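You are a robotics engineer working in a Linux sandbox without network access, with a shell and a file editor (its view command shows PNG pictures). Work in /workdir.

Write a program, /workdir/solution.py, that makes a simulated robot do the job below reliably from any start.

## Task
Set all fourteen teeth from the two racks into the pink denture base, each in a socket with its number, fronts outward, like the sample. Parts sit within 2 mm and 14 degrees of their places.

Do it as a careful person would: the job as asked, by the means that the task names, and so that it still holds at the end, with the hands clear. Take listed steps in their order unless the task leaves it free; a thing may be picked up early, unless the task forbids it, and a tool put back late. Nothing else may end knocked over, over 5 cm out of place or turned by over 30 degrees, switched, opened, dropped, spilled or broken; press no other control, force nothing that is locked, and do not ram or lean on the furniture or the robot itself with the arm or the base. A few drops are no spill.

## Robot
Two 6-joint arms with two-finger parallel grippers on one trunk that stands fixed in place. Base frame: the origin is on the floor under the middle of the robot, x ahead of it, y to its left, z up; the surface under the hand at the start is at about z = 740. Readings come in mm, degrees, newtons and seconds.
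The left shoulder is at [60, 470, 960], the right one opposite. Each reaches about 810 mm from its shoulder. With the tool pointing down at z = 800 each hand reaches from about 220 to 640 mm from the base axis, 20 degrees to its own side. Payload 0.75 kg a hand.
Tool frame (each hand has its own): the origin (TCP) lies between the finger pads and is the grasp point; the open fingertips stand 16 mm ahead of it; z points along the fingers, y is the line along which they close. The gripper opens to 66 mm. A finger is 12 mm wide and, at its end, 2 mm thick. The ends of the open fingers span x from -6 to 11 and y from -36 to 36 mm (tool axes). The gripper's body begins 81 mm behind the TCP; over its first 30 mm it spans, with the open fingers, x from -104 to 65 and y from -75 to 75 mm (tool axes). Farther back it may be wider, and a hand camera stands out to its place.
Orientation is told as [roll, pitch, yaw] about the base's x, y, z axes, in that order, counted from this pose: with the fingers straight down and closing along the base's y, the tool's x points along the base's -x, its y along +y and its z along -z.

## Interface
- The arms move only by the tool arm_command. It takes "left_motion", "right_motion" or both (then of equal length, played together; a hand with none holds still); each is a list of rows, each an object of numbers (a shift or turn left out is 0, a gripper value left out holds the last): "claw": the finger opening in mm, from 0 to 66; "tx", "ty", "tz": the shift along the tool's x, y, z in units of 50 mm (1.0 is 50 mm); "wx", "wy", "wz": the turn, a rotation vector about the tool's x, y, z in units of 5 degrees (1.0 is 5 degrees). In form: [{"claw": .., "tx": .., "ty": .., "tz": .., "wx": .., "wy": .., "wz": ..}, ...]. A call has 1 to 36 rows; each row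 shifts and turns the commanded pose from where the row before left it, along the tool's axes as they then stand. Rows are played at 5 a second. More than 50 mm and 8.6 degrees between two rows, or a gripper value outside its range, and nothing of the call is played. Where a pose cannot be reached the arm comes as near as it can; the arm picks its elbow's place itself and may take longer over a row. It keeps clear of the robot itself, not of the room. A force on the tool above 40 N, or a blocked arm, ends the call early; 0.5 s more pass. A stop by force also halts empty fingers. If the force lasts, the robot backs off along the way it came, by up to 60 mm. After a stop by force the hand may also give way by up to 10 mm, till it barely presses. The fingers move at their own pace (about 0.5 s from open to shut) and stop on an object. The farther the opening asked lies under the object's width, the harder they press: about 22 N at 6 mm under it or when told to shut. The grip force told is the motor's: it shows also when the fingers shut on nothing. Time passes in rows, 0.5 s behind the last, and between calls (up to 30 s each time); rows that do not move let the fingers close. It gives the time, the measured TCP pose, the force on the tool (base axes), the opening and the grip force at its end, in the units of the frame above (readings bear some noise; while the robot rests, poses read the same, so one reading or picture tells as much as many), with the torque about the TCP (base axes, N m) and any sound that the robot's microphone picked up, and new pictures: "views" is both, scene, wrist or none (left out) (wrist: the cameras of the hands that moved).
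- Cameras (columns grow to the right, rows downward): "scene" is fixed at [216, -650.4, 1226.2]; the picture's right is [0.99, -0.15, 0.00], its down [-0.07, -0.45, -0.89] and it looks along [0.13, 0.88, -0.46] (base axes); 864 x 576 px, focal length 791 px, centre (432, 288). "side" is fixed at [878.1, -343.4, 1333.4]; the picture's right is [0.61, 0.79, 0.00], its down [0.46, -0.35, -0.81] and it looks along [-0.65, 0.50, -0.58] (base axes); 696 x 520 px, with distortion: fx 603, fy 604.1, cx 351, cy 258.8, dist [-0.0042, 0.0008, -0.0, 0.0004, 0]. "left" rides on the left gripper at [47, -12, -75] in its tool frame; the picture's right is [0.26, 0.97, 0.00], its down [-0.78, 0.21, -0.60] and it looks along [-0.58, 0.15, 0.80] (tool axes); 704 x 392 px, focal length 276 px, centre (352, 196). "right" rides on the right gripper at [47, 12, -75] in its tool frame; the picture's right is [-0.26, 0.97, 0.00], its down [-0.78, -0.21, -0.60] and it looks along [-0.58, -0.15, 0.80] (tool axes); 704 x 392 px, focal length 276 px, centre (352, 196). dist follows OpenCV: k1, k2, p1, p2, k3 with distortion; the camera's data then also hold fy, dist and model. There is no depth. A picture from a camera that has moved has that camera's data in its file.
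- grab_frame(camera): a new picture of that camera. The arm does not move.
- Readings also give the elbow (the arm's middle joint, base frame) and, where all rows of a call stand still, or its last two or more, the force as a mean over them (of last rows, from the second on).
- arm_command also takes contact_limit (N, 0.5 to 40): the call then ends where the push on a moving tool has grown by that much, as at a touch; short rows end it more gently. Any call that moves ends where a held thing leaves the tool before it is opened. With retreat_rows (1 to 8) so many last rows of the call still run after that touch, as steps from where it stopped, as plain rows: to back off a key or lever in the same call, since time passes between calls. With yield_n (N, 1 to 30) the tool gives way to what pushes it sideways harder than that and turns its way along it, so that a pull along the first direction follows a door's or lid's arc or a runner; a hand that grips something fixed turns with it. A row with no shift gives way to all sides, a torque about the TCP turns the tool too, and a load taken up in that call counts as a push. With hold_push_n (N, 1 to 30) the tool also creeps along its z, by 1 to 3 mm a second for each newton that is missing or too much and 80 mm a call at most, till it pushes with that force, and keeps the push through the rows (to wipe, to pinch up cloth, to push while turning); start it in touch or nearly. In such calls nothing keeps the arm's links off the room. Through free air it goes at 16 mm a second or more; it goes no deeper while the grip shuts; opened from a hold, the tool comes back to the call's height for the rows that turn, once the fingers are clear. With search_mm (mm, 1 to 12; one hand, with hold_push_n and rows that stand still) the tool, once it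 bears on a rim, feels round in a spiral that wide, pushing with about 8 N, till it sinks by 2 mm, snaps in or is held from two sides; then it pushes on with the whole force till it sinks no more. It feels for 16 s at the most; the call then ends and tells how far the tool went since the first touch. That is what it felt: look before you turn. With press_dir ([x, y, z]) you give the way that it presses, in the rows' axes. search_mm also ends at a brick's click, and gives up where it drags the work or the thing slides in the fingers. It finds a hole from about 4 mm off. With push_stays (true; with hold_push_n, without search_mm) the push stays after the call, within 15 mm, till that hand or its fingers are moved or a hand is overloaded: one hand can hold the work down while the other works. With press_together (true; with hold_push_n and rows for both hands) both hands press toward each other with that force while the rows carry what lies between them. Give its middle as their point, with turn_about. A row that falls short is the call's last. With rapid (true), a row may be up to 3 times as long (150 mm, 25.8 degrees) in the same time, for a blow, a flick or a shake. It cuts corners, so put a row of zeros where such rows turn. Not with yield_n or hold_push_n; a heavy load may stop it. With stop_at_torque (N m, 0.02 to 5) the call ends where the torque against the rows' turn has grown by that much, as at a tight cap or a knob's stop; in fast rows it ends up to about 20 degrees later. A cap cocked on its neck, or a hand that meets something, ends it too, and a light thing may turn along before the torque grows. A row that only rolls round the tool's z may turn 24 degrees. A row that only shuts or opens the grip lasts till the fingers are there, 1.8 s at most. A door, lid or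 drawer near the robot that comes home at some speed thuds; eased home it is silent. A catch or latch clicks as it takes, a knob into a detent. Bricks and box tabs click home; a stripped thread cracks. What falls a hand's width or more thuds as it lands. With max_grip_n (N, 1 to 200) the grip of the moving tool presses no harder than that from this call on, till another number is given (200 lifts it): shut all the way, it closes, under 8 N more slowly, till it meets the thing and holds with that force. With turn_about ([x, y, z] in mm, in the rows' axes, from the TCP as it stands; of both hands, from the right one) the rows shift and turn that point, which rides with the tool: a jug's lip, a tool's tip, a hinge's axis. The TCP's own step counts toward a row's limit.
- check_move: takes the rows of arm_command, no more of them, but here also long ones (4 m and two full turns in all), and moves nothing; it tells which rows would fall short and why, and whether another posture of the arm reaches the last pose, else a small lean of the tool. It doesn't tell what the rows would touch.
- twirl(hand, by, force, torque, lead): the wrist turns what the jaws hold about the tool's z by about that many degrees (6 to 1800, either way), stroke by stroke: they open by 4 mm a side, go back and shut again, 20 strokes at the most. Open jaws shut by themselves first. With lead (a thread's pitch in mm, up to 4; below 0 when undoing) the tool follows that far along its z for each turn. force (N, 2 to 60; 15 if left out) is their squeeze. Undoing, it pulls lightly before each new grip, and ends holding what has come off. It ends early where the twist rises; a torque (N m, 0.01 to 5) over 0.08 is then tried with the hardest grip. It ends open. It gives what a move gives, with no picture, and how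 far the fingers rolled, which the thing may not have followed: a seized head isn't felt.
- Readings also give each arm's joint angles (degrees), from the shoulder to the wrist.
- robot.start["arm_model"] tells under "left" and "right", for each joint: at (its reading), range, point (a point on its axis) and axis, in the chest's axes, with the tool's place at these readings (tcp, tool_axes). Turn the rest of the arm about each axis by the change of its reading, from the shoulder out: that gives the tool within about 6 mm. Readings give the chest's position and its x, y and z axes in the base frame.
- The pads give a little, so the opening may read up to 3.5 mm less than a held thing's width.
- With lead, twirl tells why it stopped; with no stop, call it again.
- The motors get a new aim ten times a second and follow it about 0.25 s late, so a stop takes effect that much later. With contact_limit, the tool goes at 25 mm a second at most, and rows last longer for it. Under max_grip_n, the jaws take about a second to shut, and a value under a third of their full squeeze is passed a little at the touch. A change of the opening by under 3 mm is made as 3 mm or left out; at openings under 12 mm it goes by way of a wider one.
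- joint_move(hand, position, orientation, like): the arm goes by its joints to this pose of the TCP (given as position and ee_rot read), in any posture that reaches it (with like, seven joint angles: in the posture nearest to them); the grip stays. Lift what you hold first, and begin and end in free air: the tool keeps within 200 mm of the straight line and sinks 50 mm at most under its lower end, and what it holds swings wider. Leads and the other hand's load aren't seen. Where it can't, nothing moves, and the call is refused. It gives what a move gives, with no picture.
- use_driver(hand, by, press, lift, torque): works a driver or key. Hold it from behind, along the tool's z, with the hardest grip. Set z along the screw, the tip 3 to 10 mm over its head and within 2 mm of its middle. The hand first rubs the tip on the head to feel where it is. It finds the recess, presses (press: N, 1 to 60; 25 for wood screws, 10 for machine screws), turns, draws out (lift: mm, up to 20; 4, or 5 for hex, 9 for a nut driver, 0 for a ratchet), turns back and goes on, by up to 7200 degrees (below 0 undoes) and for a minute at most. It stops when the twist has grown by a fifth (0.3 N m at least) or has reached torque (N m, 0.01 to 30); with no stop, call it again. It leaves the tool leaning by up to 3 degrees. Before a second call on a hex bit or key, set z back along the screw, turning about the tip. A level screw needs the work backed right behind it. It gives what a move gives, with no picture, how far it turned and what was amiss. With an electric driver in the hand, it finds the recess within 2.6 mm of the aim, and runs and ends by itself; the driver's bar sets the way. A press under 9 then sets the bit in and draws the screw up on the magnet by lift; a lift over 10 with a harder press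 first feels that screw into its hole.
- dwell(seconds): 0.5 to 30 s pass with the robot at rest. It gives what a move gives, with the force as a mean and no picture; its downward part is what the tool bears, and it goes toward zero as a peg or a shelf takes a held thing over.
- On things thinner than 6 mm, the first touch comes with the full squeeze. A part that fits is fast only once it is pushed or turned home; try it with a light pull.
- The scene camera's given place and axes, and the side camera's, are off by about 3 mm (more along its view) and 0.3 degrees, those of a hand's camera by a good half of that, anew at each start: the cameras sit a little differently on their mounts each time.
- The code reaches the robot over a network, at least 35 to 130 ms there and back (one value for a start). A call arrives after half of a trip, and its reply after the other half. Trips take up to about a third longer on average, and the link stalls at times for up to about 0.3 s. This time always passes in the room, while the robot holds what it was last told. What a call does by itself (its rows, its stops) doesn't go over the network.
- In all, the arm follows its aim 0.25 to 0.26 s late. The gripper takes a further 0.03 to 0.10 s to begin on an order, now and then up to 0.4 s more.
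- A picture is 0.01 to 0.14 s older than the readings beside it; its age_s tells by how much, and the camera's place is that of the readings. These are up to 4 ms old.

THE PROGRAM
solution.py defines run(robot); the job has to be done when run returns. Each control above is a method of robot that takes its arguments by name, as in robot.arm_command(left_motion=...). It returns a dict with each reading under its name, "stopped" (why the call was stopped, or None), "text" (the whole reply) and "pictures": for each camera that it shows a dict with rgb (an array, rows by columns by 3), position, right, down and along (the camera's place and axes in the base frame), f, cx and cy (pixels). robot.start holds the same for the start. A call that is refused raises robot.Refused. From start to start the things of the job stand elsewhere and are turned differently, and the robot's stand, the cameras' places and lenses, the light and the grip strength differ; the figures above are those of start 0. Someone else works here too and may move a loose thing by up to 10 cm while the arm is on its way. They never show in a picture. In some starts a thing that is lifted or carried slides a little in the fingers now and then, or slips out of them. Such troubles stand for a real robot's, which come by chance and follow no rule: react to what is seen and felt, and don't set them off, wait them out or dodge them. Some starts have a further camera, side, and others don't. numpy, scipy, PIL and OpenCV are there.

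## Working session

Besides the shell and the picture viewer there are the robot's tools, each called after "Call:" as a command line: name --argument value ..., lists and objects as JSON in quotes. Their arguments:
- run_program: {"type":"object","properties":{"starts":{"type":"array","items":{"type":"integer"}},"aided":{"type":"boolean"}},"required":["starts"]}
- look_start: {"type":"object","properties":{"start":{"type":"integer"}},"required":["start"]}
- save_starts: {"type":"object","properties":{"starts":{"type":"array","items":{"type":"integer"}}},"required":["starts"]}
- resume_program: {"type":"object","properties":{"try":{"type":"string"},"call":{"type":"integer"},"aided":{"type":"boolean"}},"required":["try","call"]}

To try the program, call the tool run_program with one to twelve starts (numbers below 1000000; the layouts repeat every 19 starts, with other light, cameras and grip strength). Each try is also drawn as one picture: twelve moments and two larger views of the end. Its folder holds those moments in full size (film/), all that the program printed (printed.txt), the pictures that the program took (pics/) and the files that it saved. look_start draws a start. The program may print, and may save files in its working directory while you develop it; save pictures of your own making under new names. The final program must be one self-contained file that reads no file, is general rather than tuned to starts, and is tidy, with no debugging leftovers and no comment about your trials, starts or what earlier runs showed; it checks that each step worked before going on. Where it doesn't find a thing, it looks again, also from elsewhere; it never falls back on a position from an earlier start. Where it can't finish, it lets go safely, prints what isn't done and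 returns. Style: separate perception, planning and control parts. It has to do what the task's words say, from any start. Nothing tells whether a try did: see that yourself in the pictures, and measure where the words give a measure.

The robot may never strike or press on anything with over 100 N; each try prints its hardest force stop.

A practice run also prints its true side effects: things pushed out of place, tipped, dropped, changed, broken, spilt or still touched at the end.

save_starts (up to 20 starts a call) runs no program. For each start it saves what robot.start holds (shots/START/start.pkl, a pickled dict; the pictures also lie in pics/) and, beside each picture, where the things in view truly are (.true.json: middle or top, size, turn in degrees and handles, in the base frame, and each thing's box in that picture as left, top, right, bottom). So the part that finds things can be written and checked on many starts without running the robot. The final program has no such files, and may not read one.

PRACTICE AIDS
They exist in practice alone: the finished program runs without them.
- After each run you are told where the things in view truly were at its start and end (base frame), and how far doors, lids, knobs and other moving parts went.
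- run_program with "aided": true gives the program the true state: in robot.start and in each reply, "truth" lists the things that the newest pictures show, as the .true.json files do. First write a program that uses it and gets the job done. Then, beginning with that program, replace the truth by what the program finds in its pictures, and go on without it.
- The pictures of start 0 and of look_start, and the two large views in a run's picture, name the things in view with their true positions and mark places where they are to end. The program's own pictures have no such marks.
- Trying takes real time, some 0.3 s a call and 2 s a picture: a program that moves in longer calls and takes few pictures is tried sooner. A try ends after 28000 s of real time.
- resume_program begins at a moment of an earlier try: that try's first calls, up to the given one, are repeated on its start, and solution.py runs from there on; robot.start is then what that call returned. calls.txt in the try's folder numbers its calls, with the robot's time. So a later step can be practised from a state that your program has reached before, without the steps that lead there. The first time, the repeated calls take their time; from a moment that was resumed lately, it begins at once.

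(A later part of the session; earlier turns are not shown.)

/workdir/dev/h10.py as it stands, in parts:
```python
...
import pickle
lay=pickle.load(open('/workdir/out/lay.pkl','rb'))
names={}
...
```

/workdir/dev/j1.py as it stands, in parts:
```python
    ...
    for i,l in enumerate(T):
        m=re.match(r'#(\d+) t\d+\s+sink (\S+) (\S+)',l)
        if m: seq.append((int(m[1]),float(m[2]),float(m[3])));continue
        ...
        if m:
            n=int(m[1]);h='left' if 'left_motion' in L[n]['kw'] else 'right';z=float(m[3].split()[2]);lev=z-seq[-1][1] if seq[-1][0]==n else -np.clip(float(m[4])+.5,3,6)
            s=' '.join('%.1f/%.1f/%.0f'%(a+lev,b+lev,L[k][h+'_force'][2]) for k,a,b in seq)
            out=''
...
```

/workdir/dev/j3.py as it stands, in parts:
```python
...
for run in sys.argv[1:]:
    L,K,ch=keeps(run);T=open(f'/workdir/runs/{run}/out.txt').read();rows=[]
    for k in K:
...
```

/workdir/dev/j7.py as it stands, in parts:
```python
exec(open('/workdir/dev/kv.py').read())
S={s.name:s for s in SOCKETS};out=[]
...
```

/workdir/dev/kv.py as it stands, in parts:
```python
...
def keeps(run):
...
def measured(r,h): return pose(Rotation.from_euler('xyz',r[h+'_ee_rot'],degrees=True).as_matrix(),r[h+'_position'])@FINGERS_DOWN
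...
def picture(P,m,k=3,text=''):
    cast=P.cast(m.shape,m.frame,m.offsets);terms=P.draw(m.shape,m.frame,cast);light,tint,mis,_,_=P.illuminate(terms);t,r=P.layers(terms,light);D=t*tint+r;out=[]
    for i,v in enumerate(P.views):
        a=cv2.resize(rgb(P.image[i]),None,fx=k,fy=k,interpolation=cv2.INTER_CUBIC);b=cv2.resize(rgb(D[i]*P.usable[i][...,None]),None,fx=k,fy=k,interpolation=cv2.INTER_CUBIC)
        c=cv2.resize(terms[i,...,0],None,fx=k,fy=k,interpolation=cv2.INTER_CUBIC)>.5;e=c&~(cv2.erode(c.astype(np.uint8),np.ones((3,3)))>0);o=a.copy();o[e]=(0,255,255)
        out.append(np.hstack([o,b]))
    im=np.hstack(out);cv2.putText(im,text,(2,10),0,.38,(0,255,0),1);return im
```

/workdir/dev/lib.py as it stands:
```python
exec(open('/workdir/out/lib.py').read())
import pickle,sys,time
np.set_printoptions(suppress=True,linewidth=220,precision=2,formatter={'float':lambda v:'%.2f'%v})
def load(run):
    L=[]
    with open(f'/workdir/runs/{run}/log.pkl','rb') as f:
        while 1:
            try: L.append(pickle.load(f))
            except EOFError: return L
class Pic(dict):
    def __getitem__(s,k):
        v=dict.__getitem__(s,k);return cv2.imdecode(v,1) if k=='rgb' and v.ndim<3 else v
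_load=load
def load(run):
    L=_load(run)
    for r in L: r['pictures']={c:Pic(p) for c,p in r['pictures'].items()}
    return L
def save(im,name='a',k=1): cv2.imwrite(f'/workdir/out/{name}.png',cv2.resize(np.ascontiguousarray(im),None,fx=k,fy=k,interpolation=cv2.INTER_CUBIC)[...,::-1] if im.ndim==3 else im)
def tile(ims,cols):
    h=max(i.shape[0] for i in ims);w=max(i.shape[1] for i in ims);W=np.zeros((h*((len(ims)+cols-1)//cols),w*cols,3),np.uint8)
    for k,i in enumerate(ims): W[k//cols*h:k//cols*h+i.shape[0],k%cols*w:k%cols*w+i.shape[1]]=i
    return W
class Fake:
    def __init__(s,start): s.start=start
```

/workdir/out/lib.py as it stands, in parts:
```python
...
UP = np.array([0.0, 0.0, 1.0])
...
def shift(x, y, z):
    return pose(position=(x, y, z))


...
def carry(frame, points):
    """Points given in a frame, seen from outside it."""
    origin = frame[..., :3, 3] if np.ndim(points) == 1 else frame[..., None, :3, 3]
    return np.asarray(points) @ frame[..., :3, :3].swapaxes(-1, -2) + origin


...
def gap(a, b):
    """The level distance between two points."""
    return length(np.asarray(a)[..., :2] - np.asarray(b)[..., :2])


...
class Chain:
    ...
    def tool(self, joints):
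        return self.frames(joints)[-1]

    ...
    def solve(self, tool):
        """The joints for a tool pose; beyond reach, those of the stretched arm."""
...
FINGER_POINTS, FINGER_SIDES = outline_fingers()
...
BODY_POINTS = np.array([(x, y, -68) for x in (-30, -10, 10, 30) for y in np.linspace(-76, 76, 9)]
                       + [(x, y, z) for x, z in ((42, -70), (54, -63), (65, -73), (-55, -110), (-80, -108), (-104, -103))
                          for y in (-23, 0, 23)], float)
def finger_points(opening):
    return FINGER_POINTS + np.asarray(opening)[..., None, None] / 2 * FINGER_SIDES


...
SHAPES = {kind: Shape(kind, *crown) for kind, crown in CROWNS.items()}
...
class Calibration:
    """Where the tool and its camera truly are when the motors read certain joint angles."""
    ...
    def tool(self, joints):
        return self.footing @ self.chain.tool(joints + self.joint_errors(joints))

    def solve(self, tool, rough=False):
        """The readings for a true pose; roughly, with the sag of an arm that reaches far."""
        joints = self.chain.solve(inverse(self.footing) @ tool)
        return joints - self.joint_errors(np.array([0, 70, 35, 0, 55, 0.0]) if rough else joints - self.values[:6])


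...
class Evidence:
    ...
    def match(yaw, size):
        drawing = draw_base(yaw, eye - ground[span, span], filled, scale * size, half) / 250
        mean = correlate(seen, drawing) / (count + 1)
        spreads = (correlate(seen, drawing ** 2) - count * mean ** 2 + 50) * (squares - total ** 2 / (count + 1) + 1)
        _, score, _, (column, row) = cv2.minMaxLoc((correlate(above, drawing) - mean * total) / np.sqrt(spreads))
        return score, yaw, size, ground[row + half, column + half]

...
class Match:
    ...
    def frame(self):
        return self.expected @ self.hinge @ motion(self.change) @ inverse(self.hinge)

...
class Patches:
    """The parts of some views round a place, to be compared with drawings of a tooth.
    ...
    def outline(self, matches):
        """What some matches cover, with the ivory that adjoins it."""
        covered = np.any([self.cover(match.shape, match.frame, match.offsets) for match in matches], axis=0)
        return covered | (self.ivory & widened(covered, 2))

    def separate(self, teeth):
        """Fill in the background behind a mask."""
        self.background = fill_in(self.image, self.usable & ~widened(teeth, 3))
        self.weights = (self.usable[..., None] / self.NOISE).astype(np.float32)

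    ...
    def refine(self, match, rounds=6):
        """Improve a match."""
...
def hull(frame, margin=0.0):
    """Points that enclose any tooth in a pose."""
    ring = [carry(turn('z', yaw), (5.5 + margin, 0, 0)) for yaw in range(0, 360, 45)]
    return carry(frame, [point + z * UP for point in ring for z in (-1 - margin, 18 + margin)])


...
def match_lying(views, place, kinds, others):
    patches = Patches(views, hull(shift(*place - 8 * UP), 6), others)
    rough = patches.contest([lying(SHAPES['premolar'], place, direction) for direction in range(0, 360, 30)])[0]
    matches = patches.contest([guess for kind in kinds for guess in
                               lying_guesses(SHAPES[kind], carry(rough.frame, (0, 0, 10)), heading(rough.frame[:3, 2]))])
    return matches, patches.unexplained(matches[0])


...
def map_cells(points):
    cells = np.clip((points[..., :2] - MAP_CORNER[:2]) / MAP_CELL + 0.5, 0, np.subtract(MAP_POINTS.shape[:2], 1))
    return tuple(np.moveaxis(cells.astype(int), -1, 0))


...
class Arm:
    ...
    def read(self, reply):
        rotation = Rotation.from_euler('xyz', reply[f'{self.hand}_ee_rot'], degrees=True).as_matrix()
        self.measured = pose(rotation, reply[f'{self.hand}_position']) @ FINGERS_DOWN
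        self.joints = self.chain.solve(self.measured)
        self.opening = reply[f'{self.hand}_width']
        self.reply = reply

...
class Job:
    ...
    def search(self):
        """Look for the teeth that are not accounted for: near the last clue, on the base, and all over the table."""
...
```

View /workdir/out/a.png

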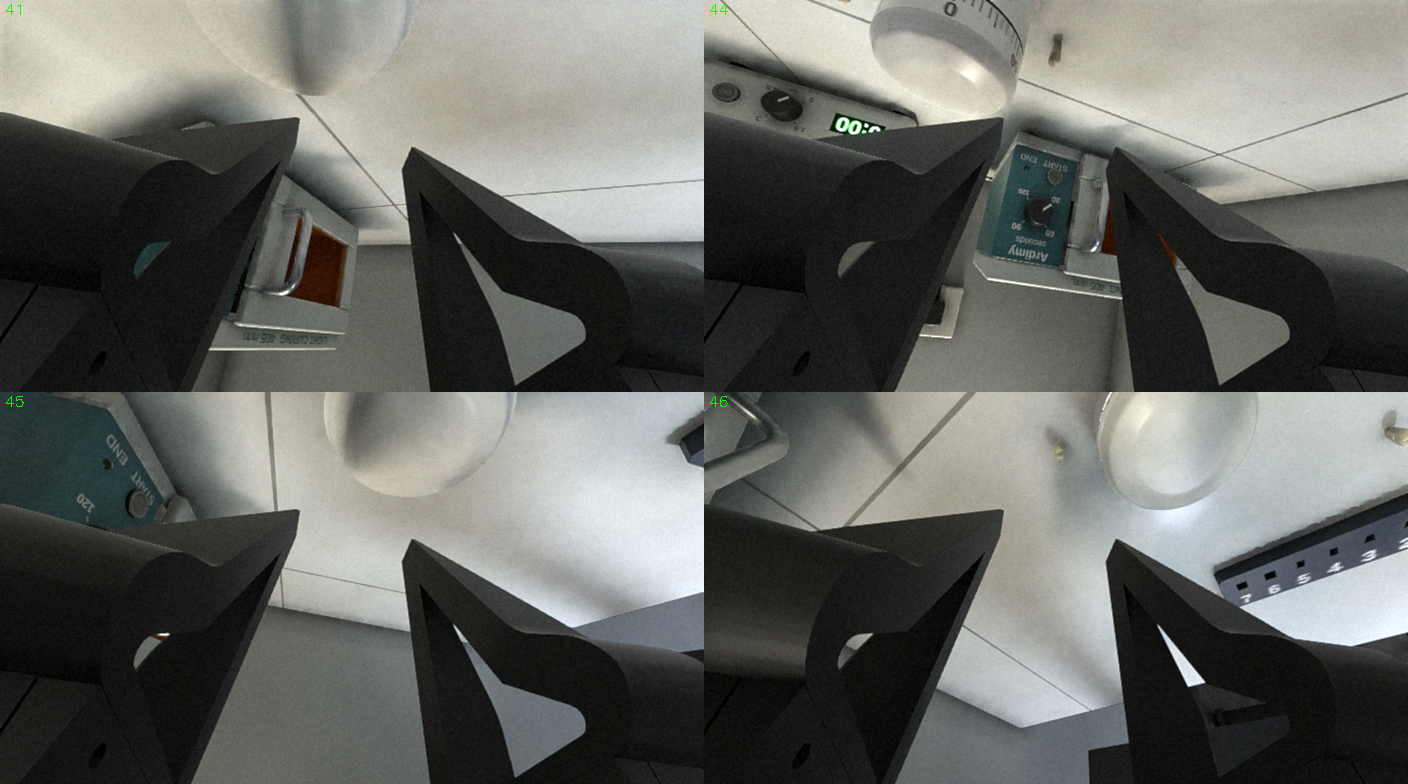

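```bash
cd /workdir; cat > dev/j12.py <<'EOF'
exec(open('/workdir/dev/kv.py').read())
lay=pickle.load(open('/workdir/out/lay.pkl','rb'));ims=[]
for run in sys.argv[1:]:
    L,K,ch=keeps(run);k=[k for k in K if k['tag']=='bench'][0];im=np.full(k['racks'].shape+(3,),255,np.uint8);im[k['things']]=150;im[k['racks']]=(60,60,160)
    for t in lay[int(run.split('start')[1])%19]:
        c=np.array(map_cells(np.array(t['centre'],float)))[::-1];n=t['name']
        if n in SHAPES: cv2.circle(im,(int(c[0]),int(c[1])),2,(255,0,0),-1)
        else: cv2.putText(im,n[:7],(int(c[0])-15,int(c[1])),0,.35,(0,130,0),1);cv2.circle(im,(int(c[0]),int(c[1])),15 if 'timer' in n else 1,(0,130,0),1)
    ims.append(im[40:380,60:540])
save(tile(ims,3))
for l,T in sorted(lay.items()):
    tm=[t for t in T if 'timer' in t['name']]
    if tm: print(l,tm[0]['centre'],tm[0].get('size'),sorted(round(gap(t['centre'],tm[0]['centre'])) for t in T if t['name'] in SHAPES)[:3])
EOF
export OMP_NUM_THREADS=1; python3 dev/j12.py 013_start{1,2,4,6,7,12}
```

```text
(no output)
```

```bash
cd /workdir; python3 -c "
import pickle;lay=pickle.load(open('out/lay.pkl','rb'));print([(t['name'],t['centre'],t.get('size')) for t in lay[1] if 'cis' not in t['name'] and 'molar' not in t['name']])"
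```

```text
[('pink denture base', [449.0, 97.0, 772.0], [100.0, 100.0, 64.0]), ('canine', [612.0, 247.0, 749.0], [7.0, 7.0, 18.0]), ('canine', [461.0, -103.0, 749.0], [7.0, 7.0, 18.0]), ('tooth rack', [420.0, -100.0, 746.0], [150.0, 40.0, 13.0]), ('tooth rack', [420.0, 240.0, 746.0], [150.0, 40.0, 13.0])]
```

View /workdir/out/a.png

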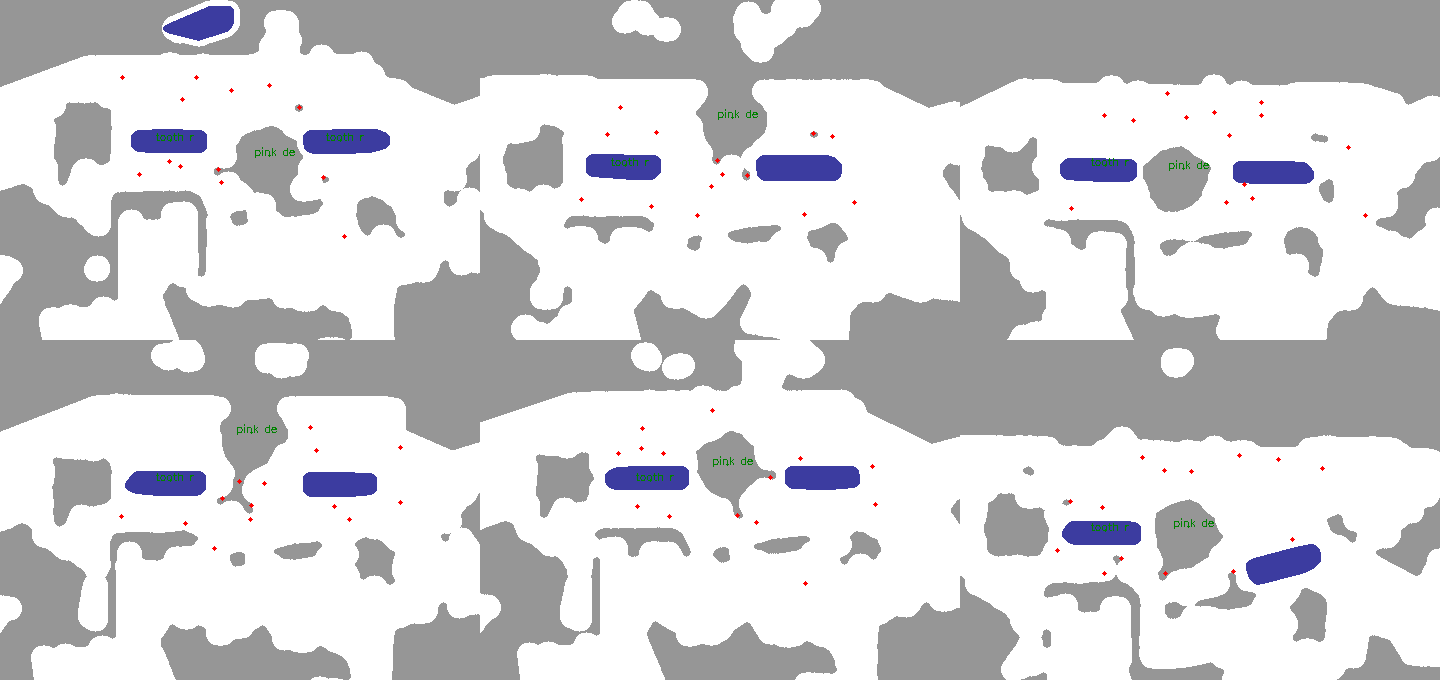

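```bash
cd /workdir; cat runs/01[23]_start*/out.txt | grep examined | python3 -c "
import sys,re,numpy as np
real=[];dec=[]
for l in sys.stdin:
    m=re.search(r'examined (.*) \[(.*)\] yaw \S+ tilt (\S+) (\d) u (\S+) lead (\S+) dz (\S+) \| TRUE (.*) d\[(.*)\] yaw \S+ tilt (\S+)',l)
    if not m: continue
    d=np.linalg.norm([float(x) for x in m[9].split()]);r=(float(m[5]),float(m[6]),int(m[4]),float(m[7]),int(m[3]),m[1][:7]==m[8][:7],m[2])
    (real if d<17 else dec).append(r)
print(len(real),np.percentile([r[0] for r in real],[50,90,97,100]))
print([r[:6] for r in real if r[0]>.26 or not r[5]])
print(sorted(r[:5]+r[6:] for r in dec)[:30],len(dec))
"
```

```text
118 [0.1  0.18 0.31 0.42]
[(0.42, 1.04, 3, 1.1, 0, True), (0.31, 1.11, 4, -1.2, 0, True), (0.31, 1.08, 6, -0.8, 0, True), (0.42, 1.09, 3, 1.2, 0, True), (0.3, 1.14, 4, -1.2, 0, True), (0.32, 1.1, 6, -0.8, 0, True), (0.18, 1.04, 3, -8.1, 86, False), (0.19, 1.1, 4, -8.1, 87, False), (0.19, 1.13, 5, -8.1, 84, False), (0.19, 1.13, 6, -8.1, 85, False), (0.17, 1.24, 5, -8.2, 86, False), (0.18, 1.21, 6, -8.2, 86, False)]
[(0.08, 1.91, 3, -0.2, 0, '582.8 359.7 748.7'), (0.34, 1.07, 5, -1.2, 0, '598.1 361.0 747.8'), (0.35, 1.11, 5, -1.2, 0, '597.5 360.8 748.2'), (0.51, 1.16, 3, 3.0, 68, '409.0 -103.7 750.2'), (0.53, 1.01, 3, 2.3, 83, '409.3 279.5 750.8'), (0.56, 1.01, 3, 2.5, 0, '406.2 240.8 750.5'), (0.58, 1.01, 3, 2.4, 79, '411.0 260.6 751.6'), (0.58, 1.01, 3, 2.5, 75, '410.8 260.1 751.2'), (0.58, 1.02, 3, 2.6, 81, '409.0 -139.6 749.8'), (0.58, 1.09, 3, 2.5, 82, '405.6 239.4 751.3'), (0.6, 1.01, 3, 2.1, 122, '406.9 -141.0 751.6'), (0.62, 1.01, 3, 2.8, 75, '404.2 219.6 751.9'), (0.63, 1.04, 3, 2.5, 75, '409.1 219.0 751.2'), (0.66, 1.0, 3, 2.8, 80, '409.6 -121.9 751.1'), (0.71, 1.11, 3, 2.5, 88, '404.8 -58.8 750.3'), (0.73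, 1.01, 3, 1.5, 0, '408.3 199.6 748.6')] 16
```

```bash
cd /workdir; grep -E "examined" runs/013_start12/out.txt | cut -c1-160 | grep "tilt 8"; cat > dev/j13.py <<'EOF'
exec(open('/workdir/dev/kv.py').read())
L,K,ch=keeps(sys.argv[1]);ims=[]
for k in K:
    if k['tag']=='examine' and k['n']==int(sys.argv[2]):
        V=[v() for v in k['v']][:5];place=k['m'].middle
        for kind in('central incisor','lateral incisor'):
            ms,u=match_lying(V,place,[kind],());P=Patches(V,hull(shift(*place-8*UP),6));P.separate(P.outline(ms[:1]))
            for m in ms[:2]: m=P.refine(m);print(kind,m.cost,m.change,m.frame[2,:3],m.middle);ims.append(picture(P,m,2,kind))
save(tile(ims,1))
EOF
```

```text
#115 t433 examined canine [430.7 -90.6 743.2] yaw -167 tilt 82 3 u 0.17 lead 1.27 dz -8.1 | TRUE canine d[-1.7 3.6 -0.2] yaw -154 tilt 83
#137 t485 examined canine [459.6 116.7 743.5] yaw 159 tilt 81 3 u 0.14 lead 1.13 dz -7.7 | TRUE canine d[-3.6 2.3 -0.5] yaw 160 tilt 81
#138 t497 examined canine [459.6 116.6 743.7] yaw 152 tilt 81 4 u 0.16 lead 1.43 dz -7.6 | TRUE canine d[-3.6 2.4 -0.7] yaw 160 tilt 81
#502 t1158 examined central incisor [422.9 -158.9 742.7] yaw -113 tilt 86 3 u 0.18 lead 1.04 dz -8.1 | TRUE lateral d[-0.9 4.9 -0.7] yaw -157 tilt 84
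#503 t1174 examined central incisor [423.3 -158.8 742.7] yaw -112 tilt 87 4 u 0.19 lead 1.10 dz -8.1 | TRUE lateral d[-1.3 4.8 -0.7] yaw -157 tilt 84
#504 t1194 examined central incisor [423.1 -158.4 742.8] yaw -115 tilt 84 5 u 0.19 lead 1.13 dz -8.1 | TRUE lateral d[-1.1 4.4 -0.8] yaw -157 tilt 84
#505 t1220 examined central incisor [423.4 -158.5 742.8] yaw -114 tilt 85 6 u 0.19 lead 1.13 dz -8.1 | TRUE lateral d[-1.4 4.5 -0.8] yaw -157 tilt 84
#531 t1328 examined central incisor [423.2 -158.5 742.4] yaw -115 tilt 86 5 u 0.17 lead 1.24 dz -8.2 | TRUE lateral d[-1.2 4.5 -0.4] yaw -157 tilt 84
#532 t1350 examined central incisor [423.3 -158.5 742.4] yaw -114 tilt 86 6 u 0.18 lead 1.21 dz -8.2 | TRUE lateral d[-1.3 4.5 -0.4] yaw -157 tilt 84
#537 t1380 examined lateral incisor [422.8 -157.8 742.2] yaw -114 tilt 83 5 u 0.22 lead 1.34 dz -8.1 | TRUE lateral d[-0.8 3.8 -0.2] yaw -157 tilt 84
```

```bash
cd /workdir; export OMP_NUM_THREADS=1; python3 dev/j13.py 013_start12 532
```

```text
central incisor 4734.986159831831 [0.74 0.14 -0.29 0.59 3.86 4.95] [-0.99 0.09 0.07] [423.56 -158.52 742.36]
central incisor 7403.144109569765 [0.98 -0.33 0.07 2.07 5.30 -0.40] [0.00 -1.00 0.05] [423.01 -158.66 742.03]
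lateral incisor 5142.942054550979 [0.29 -0.63 0.06 0.50 1.17 2.72] [-0.99 0.05 0.12] [422.86 -158.22 742.08]
lateral incisor 7095.38961547065 [0.22 -1.60 -0.17 10.19 1.99 1.81] [0.99 -0.05 0.10] [422.38 -157.72 742.16]
```

View /workdir/out/a.png

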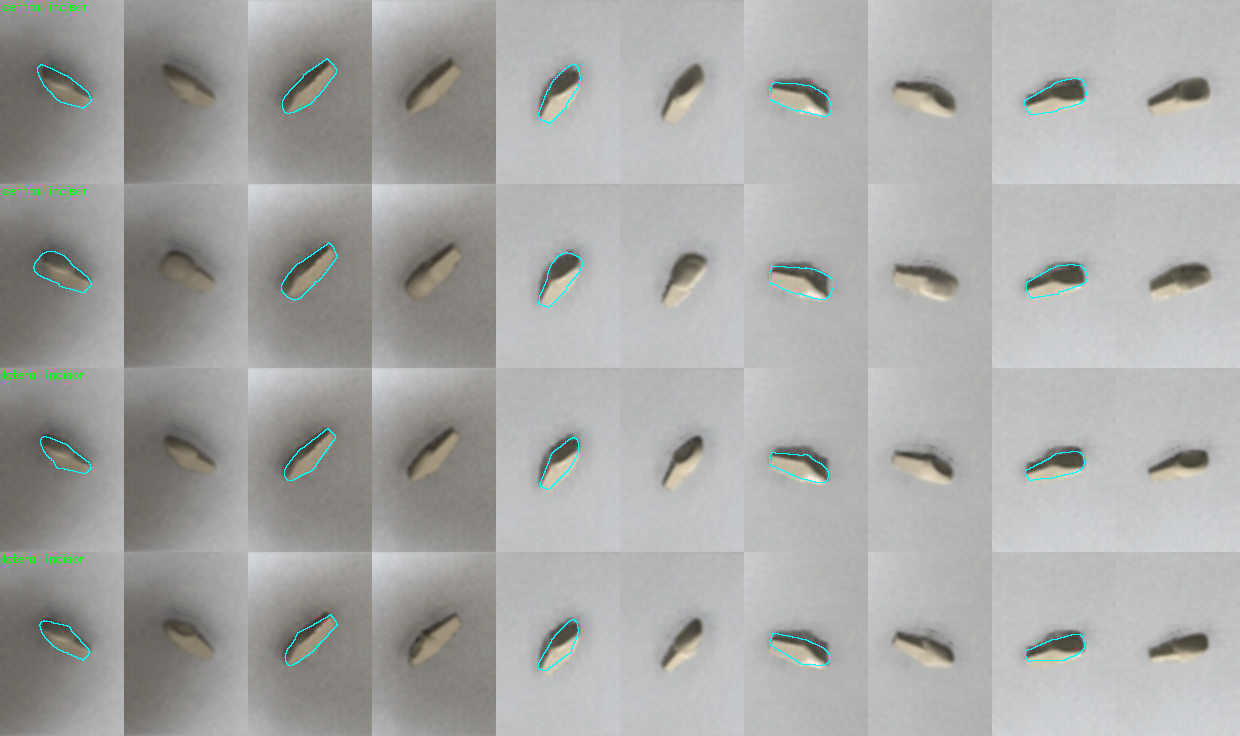

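```bash
cd /workdir; cat > dev/j14.py <<'EOF'
exec(open('/workdir/dev/kv.py').read())
import re
for run in sys.argv[1:]:
    L=load(run);T=open(f'/workdir/runs/{run}/out.txt').read().split('\n');seq=[]
    for i,l in enumerate(T):
        m=re.match(r'#(\d+) t\d+\s+sink (\S+) (\S+)',l)
        if m: seq.append((int(m[1]),float(m[2]),float(m[3])));continue
        if '-----' in l: last=l.split('-----')[1][:90]
        if seq and ('settled' in l or ' down ' in l):
            n=seq[-1][0];h='left' if 'left_motion' in L[n]['kw'] else 'right'
            nxt=[x for x in T[i+1:i+5] if 'in hand' in x or 'examined' in x or 'TROUB' in x][:1]
            print(run[9:],l[:50],' '.join('%.1f/%.1f/%.0f'%(a,b,L[k][h+'_force'][2]) for k,a,b in seq),'|',re.sub(r'\[.*?\] ','',last),'|',nxt and nxt[0].split('TRUE')[-1][-45:])
        seq=[]
EOF
python3 dev/j14.py 013_start{1,2,4,6,7,12} | cut -c1-230
```

```text
1 #169 t640 down [347.4 -26.6 740.1] tilt 0.5 6.0/6.0/-2 3.0/0.0/9 3.1/-3.0/12 |  central incisor for 1 right right lean 22 skew 0  w 7.1 |  central d[1.8 -0.1 0.3] yaw 15 tilt 0
2 #132 t403 down [544.2 246.1 739.5] tilt 0.2 3.9/3.9/0 2.5/0.0/10 2.5/-2.5/12 |  central incisor for 1 right left lean 39 skew 0  w 7.1 |  central d[0.5 2.7 0.2] yaw -170 tilt 0
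2 #442 t968 settled [0.9 -0.1 3.4] 4.7/4.7/-0 3.9/0.0/8 |  premolar for 4 left left lean 54 skew 2  w 5.9 | ngers could not be brought round the premolar
2 #454 t989 settled [0.3 -0.4 2.4] 4.1/4.1/0 2.9/0.0/6 2.9/-2.9/9 |  premolar for 4 left left lean -48 skew 2  w 5.9 |  premola d[2.8 3.2 -0.2] yaw 110 tilt 85
2 #461 t1000 down [541.0 309.0 739.5] tilt 83.6 6.8/6.8/-3 2.5/0.0/6 2.5/-2.5/8 |  premolar for 4 left left lean -48 skew 2  w 5.9 |  premola d[0.9 1.9 0.2] yaw 179 tilt 85
2 #475 t1060 settled [1.4 -0.3 2.1] 5.0/5.0/-2 2.7/0.0/6 2.6/-2.7/10 |  premolar for 4 left left lean 43 skew 22  w 6.7 |  premola d[1.0 3.1 -0.1] yaw -177 tilt 85
2 #482 t1073 down [539.4 304.2 740.2] tilt 0.8 7.0/7.0/-1 3.1/0.0/10 3.2/-3.0/10 |  premolar for 4 left left lean 43 skew 22  w 6.7 |  premola d[0.4 2.4 -0.1] yaw 20 tilt 0
2 #632 t1371 settled [0.2 -0.6 -0.9] 5.5/5.5/-1 1.0/0.0/3 -0.4/-1.2/3 |  molar for 7 right left lean -39 skew 1  w 9.8 |  molar d[1.7 2.4 -0.8] yaw -107 tilt 82
4 #114 t479 settled [0.4 -0.7 0.7] 4.3/4.3/-2 1.1/0.0/12 1.1/-1.2/10 1.2/-2.4/11 |  molar for 7 left left lean -52 skew 11  w 10.1 |  molar d[-10.2 10.5 0.6] yaw 66 tilt 82
4 #310 t799 down [414.4 -144.2 739.2] tilt 0.7 3.3/3.3/-2 2.2/0.0/8 2.2/-2.2/12 |  molar for 7 left right lean 34 skew 0  w 9.8 |  molar d[-6.1 11.0 0.8] yaw 20 tilt 0
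4 #371 t918 down [384.9 219.4 740.1] tilt 0.4 6.8/6.8/-0 3.1/0.0/11 3.1/-3.0/15 |  lateral incisor for 2 left left lean 15 skew 15  w 5.5 |  lateral d[-10.0 9.1 0.5] yaw 15 tilt 0
6 #488 t1127 down [323.6 214.0 735.5] tilt 1.7 7.5/7.5/-2 -1.5/0.0/3 |  central incisor for 1 right left lean 8 skew 0  w 7.1 | []
12 #110 t423 down [437.3 -96.2 739.9] tilt 0.6 7.4/7.4/-1 3.0/0.0/8 2.9/-3.0/11 |  canine for 3 left right lean 8 skew 0  w 6.5 |  canine d[-1.7 3.6 -0.2] yaw -154 tilt 83
12 #124 t463 settled [1.0 -0.5 2.8] 6.1/6.1/-0 3.3/0.0/5 |  canine for 3 left left lean -52 skew 13  w 6.6 |  canine d[-3.0 4.6 0.2] yaw -158 tilt 83
12 #132 t475 down [455.1 109.0 738.9] tilt 81.5 7.1/7.1/-1 1.9/0.0/7 1.9/-1.9/9 1.9/-3.8/10 |  canine for 3 left left lean -52 skew 13  w 6.6 |  canine d[-3.6 2.3 -0.5] yaw 160 tilt 81
12 #150 t532 down [404.1 -140.8 739.3] tilt 0.6 8.0/8.0/-1 2.3/0.0/7 2.3/-2.3/9 |  molar for 7 right right lean -26 skew 0  w 9.8 |  molar d[-1.0 2.9 0.4] yaw -28 tilt 0
12 #162 t560 settled [1.4 -0.1 2.8] 4.0/4.0/-1 3.3/0.0/7 |  canine for 3 right left lean 39 skew 6  w 6.5 | fingers could not be brought round the canine
12 #170 t577 settled [1.0 0.3 1.5] 5.2/5.2/-1 2.0/0.0/6 2.0/-2.0/8 |  canine for 3 left left lean -39 skew 6  w 6.5 |  canine d[-2.7 3.3 -1.0] yaw 159 tilt 81
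12 #177 t587 down [433.3 175.0 739.7] tilt 0.7 7.3/7.3/1 2.7/0.0/8 2.7/-2.7/10 |  canine for 3 left left lean -39 skew 6  w 6.5 |  canine d[-2.9 2.5 0.1] yaw 171 tilt 0
12 #477 t1093 down [420.2 -145.5 739.5] tilt 0.3 7.0/7.0/-1 2.6/0.0/8 2.5/-2.6/10 |  lateral incisor for 2 left right lean 34 skew 0 rolling w 5.9 | []
```

```bash
cd /workdir; cat > dev/j15.py <<'EOF'
exec(open('/workdir/dev/kv.py').read())
for run,ns in(('013_start2',(475,)),('013_start12',(124,162,170)),('013_start4',(114,))):
    L,K,ch=keeps(run)
    for n in ns:
        r=L[n];h='left' if 'left_motion' in r['kw'] else 'right';d=[d for k in K if k['n']>=n-8 for d in k.get('views',[]) if d['hand']==h][0];c=Calibration(ch[h],d['cal'][1]);c.values=d['cal'][0]
        j=ch[h].solve(measured(r,h));T=c.tool(j);P=carry(T,finger_points(r[h+'_width']));print(run,n,'down in tool axes',-T[2,:3],'low %.1f'%P[:,2].min(),FINGER_POINTS[P[:,2].argmin()],'body %.1f'%carry(T,BODY_POINTS)[:,2].min(),carry(T,BODY_POINTS)[carry(T,BODY_POINTS)[:,2].argmin()],j,r[h+'_torque'],r[h+'_force'])
EOF
python3 dev/j15.py
```

```text
013_start2 475 down in tool axes [-0.67 -0.00 0.74] low 742.4 [-0.70 -1.50 15.70] body 760.9 [558.98 468.84 760.89] [-1.14 59.87 75.22 -54.23 56.89 -62.26] [0.15, -0.09, 0.06] [-5.2, 0.9, 10.3]
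013_start12 124 down in tool axes [0.50 -0.00 0.87] low 743.1 [9.20 -1.50 15.70] body 789.2 [375.90 -28.47 789.23] [-54.10 73.53 38.19 -8.64 40.55 13.29] [-0.13, -0.11, 0.02] [-4.7, 6.3, 4.9]
013_start12 162 down in tool axes [-0.67 -0.00 0.75] low 743.2 [-0.70 -1.50 15.70] body 762.9 [539.23 258.03 762.88] [-24.42 63.32 66.85 -53.59 60.57 -61.84] [0.02, 0.11, -0.13] [1.4, 1.7, 7.4]
013_start12 170 down in tool axes [0.67 -0.00 0.75] low 741.9 [9.20 -1.50 15.70] body 770.7 [470.76 208.87 770.74] [-25.15 62.71 67.10 -53.72 60.31 117.52] [0.07, 0.12, -0.15] [2.9, 0.8, 7.8]
013_start4 114 down in tool axes [0.59 0.00 0.81] low 741.0 [9.20 1.50 15.70] body 778.5 [348.02 160.75 778.54] [-52.62 48.40 96.37 81.64 23.55 -105.78] [0.17, 0.03, 0.14] [-2.6, 1.2, 11.2]
```

```bash
cd /workdir; wc -l src/*.py; ls runs | tail -20; cat dev/build.sh; cat dev/wrap.py
```

```text
   159 src/a_head.py
    89 src/b_parts.py
   117 src/bb_teeth.py
   232 src/c_view.py
   161 src/d_base.py
    63 src/e_spot.py
   307 src/f_fit.py
    59 src/f_seat.py
    38 src/g_table.py
   426 src/k_plan.py
   189 src/m_arm.py
    94 src/n_survey.py
   409 src/p_job.py
  2343 total
007_start0
008_start0
008_start7
009_start0
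009_start12
009_start8
010_start0
010_start14
011_start0
011_start14
012_start0
012_start12
012_start14
012_start9
013_start1
013_start12
013_start2
013_start4
013_start6
013_start7
#!/bin/bash
# build.sh [dev test file ...]  -> solution.py with logging wrapper;  build.sh final -> clean
cd /workdir
if [ "$1" == final ]; then cat src/*.py | grep -v '#DEV$' > solution.py; else cat src/*.py $(for f in "$@"; do echo dev/$f.py; done) dev/wrap.py > solution.py; fi
cat src/*.py | grep -v '#DEV$' > out/lib.py; python3 -m py_compile solution.py


# ---- development wrapper
import pickle as _pk, sys as _sys, time as _time, traceback as _tb, resource as _rs
np.set_printoptions(suppress=True,linewidth=220,precision=2,formatter={'float':lambda v:'%.1f'%v})
CAP=1400
class _Log:
    def __init__(s,r):
        s.r=r;s.start=r.start;s.Refused=r.Refused;s.f=open('log.pkl','wb');s.k=open('keep.pkl','wb');s.n=0;s.t=0;s.truth=[];s.put('start',{},r.start)
    def put(s,name,kw,rep):
        d={k:v for k,v in rep.items()};d['pictures']={c:dict(p,rgb=cv2.imencode('.png',np.asarray(p['rgb']))[1]) for c,p in (rep.get('pictures') or {}).items()};d['call']=name;d['kw']=kw
        for p in (rep.get('pictures') or {}).values(): p['n']=s.n
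        s.t=rep.get('time',s.t)
        if rep.get('truth'): s.truth=rep['truth']
        _pk.dump(d,s.f);s.f.flush()
        if rep.get('stopped') or 'reach' in rep.get('text','') or 'sound' in rep.get('text',''): print('#%d'%s.n,'STOP',rep.get('stopped'),[l for l in rep['text'].split('\n') if 'reach' in l or 'sound' in l],flush=True)
    def __getattr__(s,name):
        def call(**kw):
            if s.t>CAP: raise RuntimeError('time cap')
            rep=getattr(s.r,name)(**kw);s.n+=1;s.put(name,kw,rep);return rep
        return call
_run=run;_vi=View.__init__
def _init(s,p,*a): _vi(s,p,*a);s.n=p.get('n')
View.__init__=_init
_TR=[]
def note(*a):
    if a[0]=='TROUBLE':
        _TR.append(1)
        if len(_TR)>7: print(*a);raise RuntimeError('too many troubles')
    print('#%d t%.0f'%(_R.n,_R.t),*a,flush=True)
def true_of(p,rel=False):
    T=[t for t in _R.truth if t['name'] in SHAPES]
    if not T: return ''
    t=min(T,key=lambda t:length(t['centre']-p));return '| TRUE %s d%s yaw %.0f tilt %.0f'%(t['name'][:7],np.array(t['centre'])-p,t['yaw'],t['tilt'])
def keep(tag,**kw):
    if 'views' in kw: kw['views']=[dict(n=v.n,hand='left' if v.calibration.chain.shoulder[1]>0 else 'right',joints=v.joints,opening=v.opening,cal=(v.calibration.values,v.calibration.nominal_mount)) for v in kw['views']]
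    if kw.get('tooth') is not None: m=kw['tooth'];kw['tooth']=dict(vars(m),shape=m.shape.kind)
    _pk.dump(dict(tag=tag,n=_R.n,truth=_R.truth,**kw),_R.k);_R.k.flush()
def run(robot):
    global _R
    old=_sys.stdout;_sys.stdout=open('out.txt','w');t0=_time.time();c0=_time.process_time();_R=_Log(robot)
    try: _run(_R)
    except Exception: print(_tb.format_exc())
    finally:
        print('wall %.0f cpu %.0f mem %.0f'%(_time.time()-t0,_time.process_time()-c0,_rs.getrusage(0).ru_maxrss/1000));_sys.stdout.close();_sys.stdout=old;print(''.join(open('out.txt').readlines()[-3:])[-300:])
```

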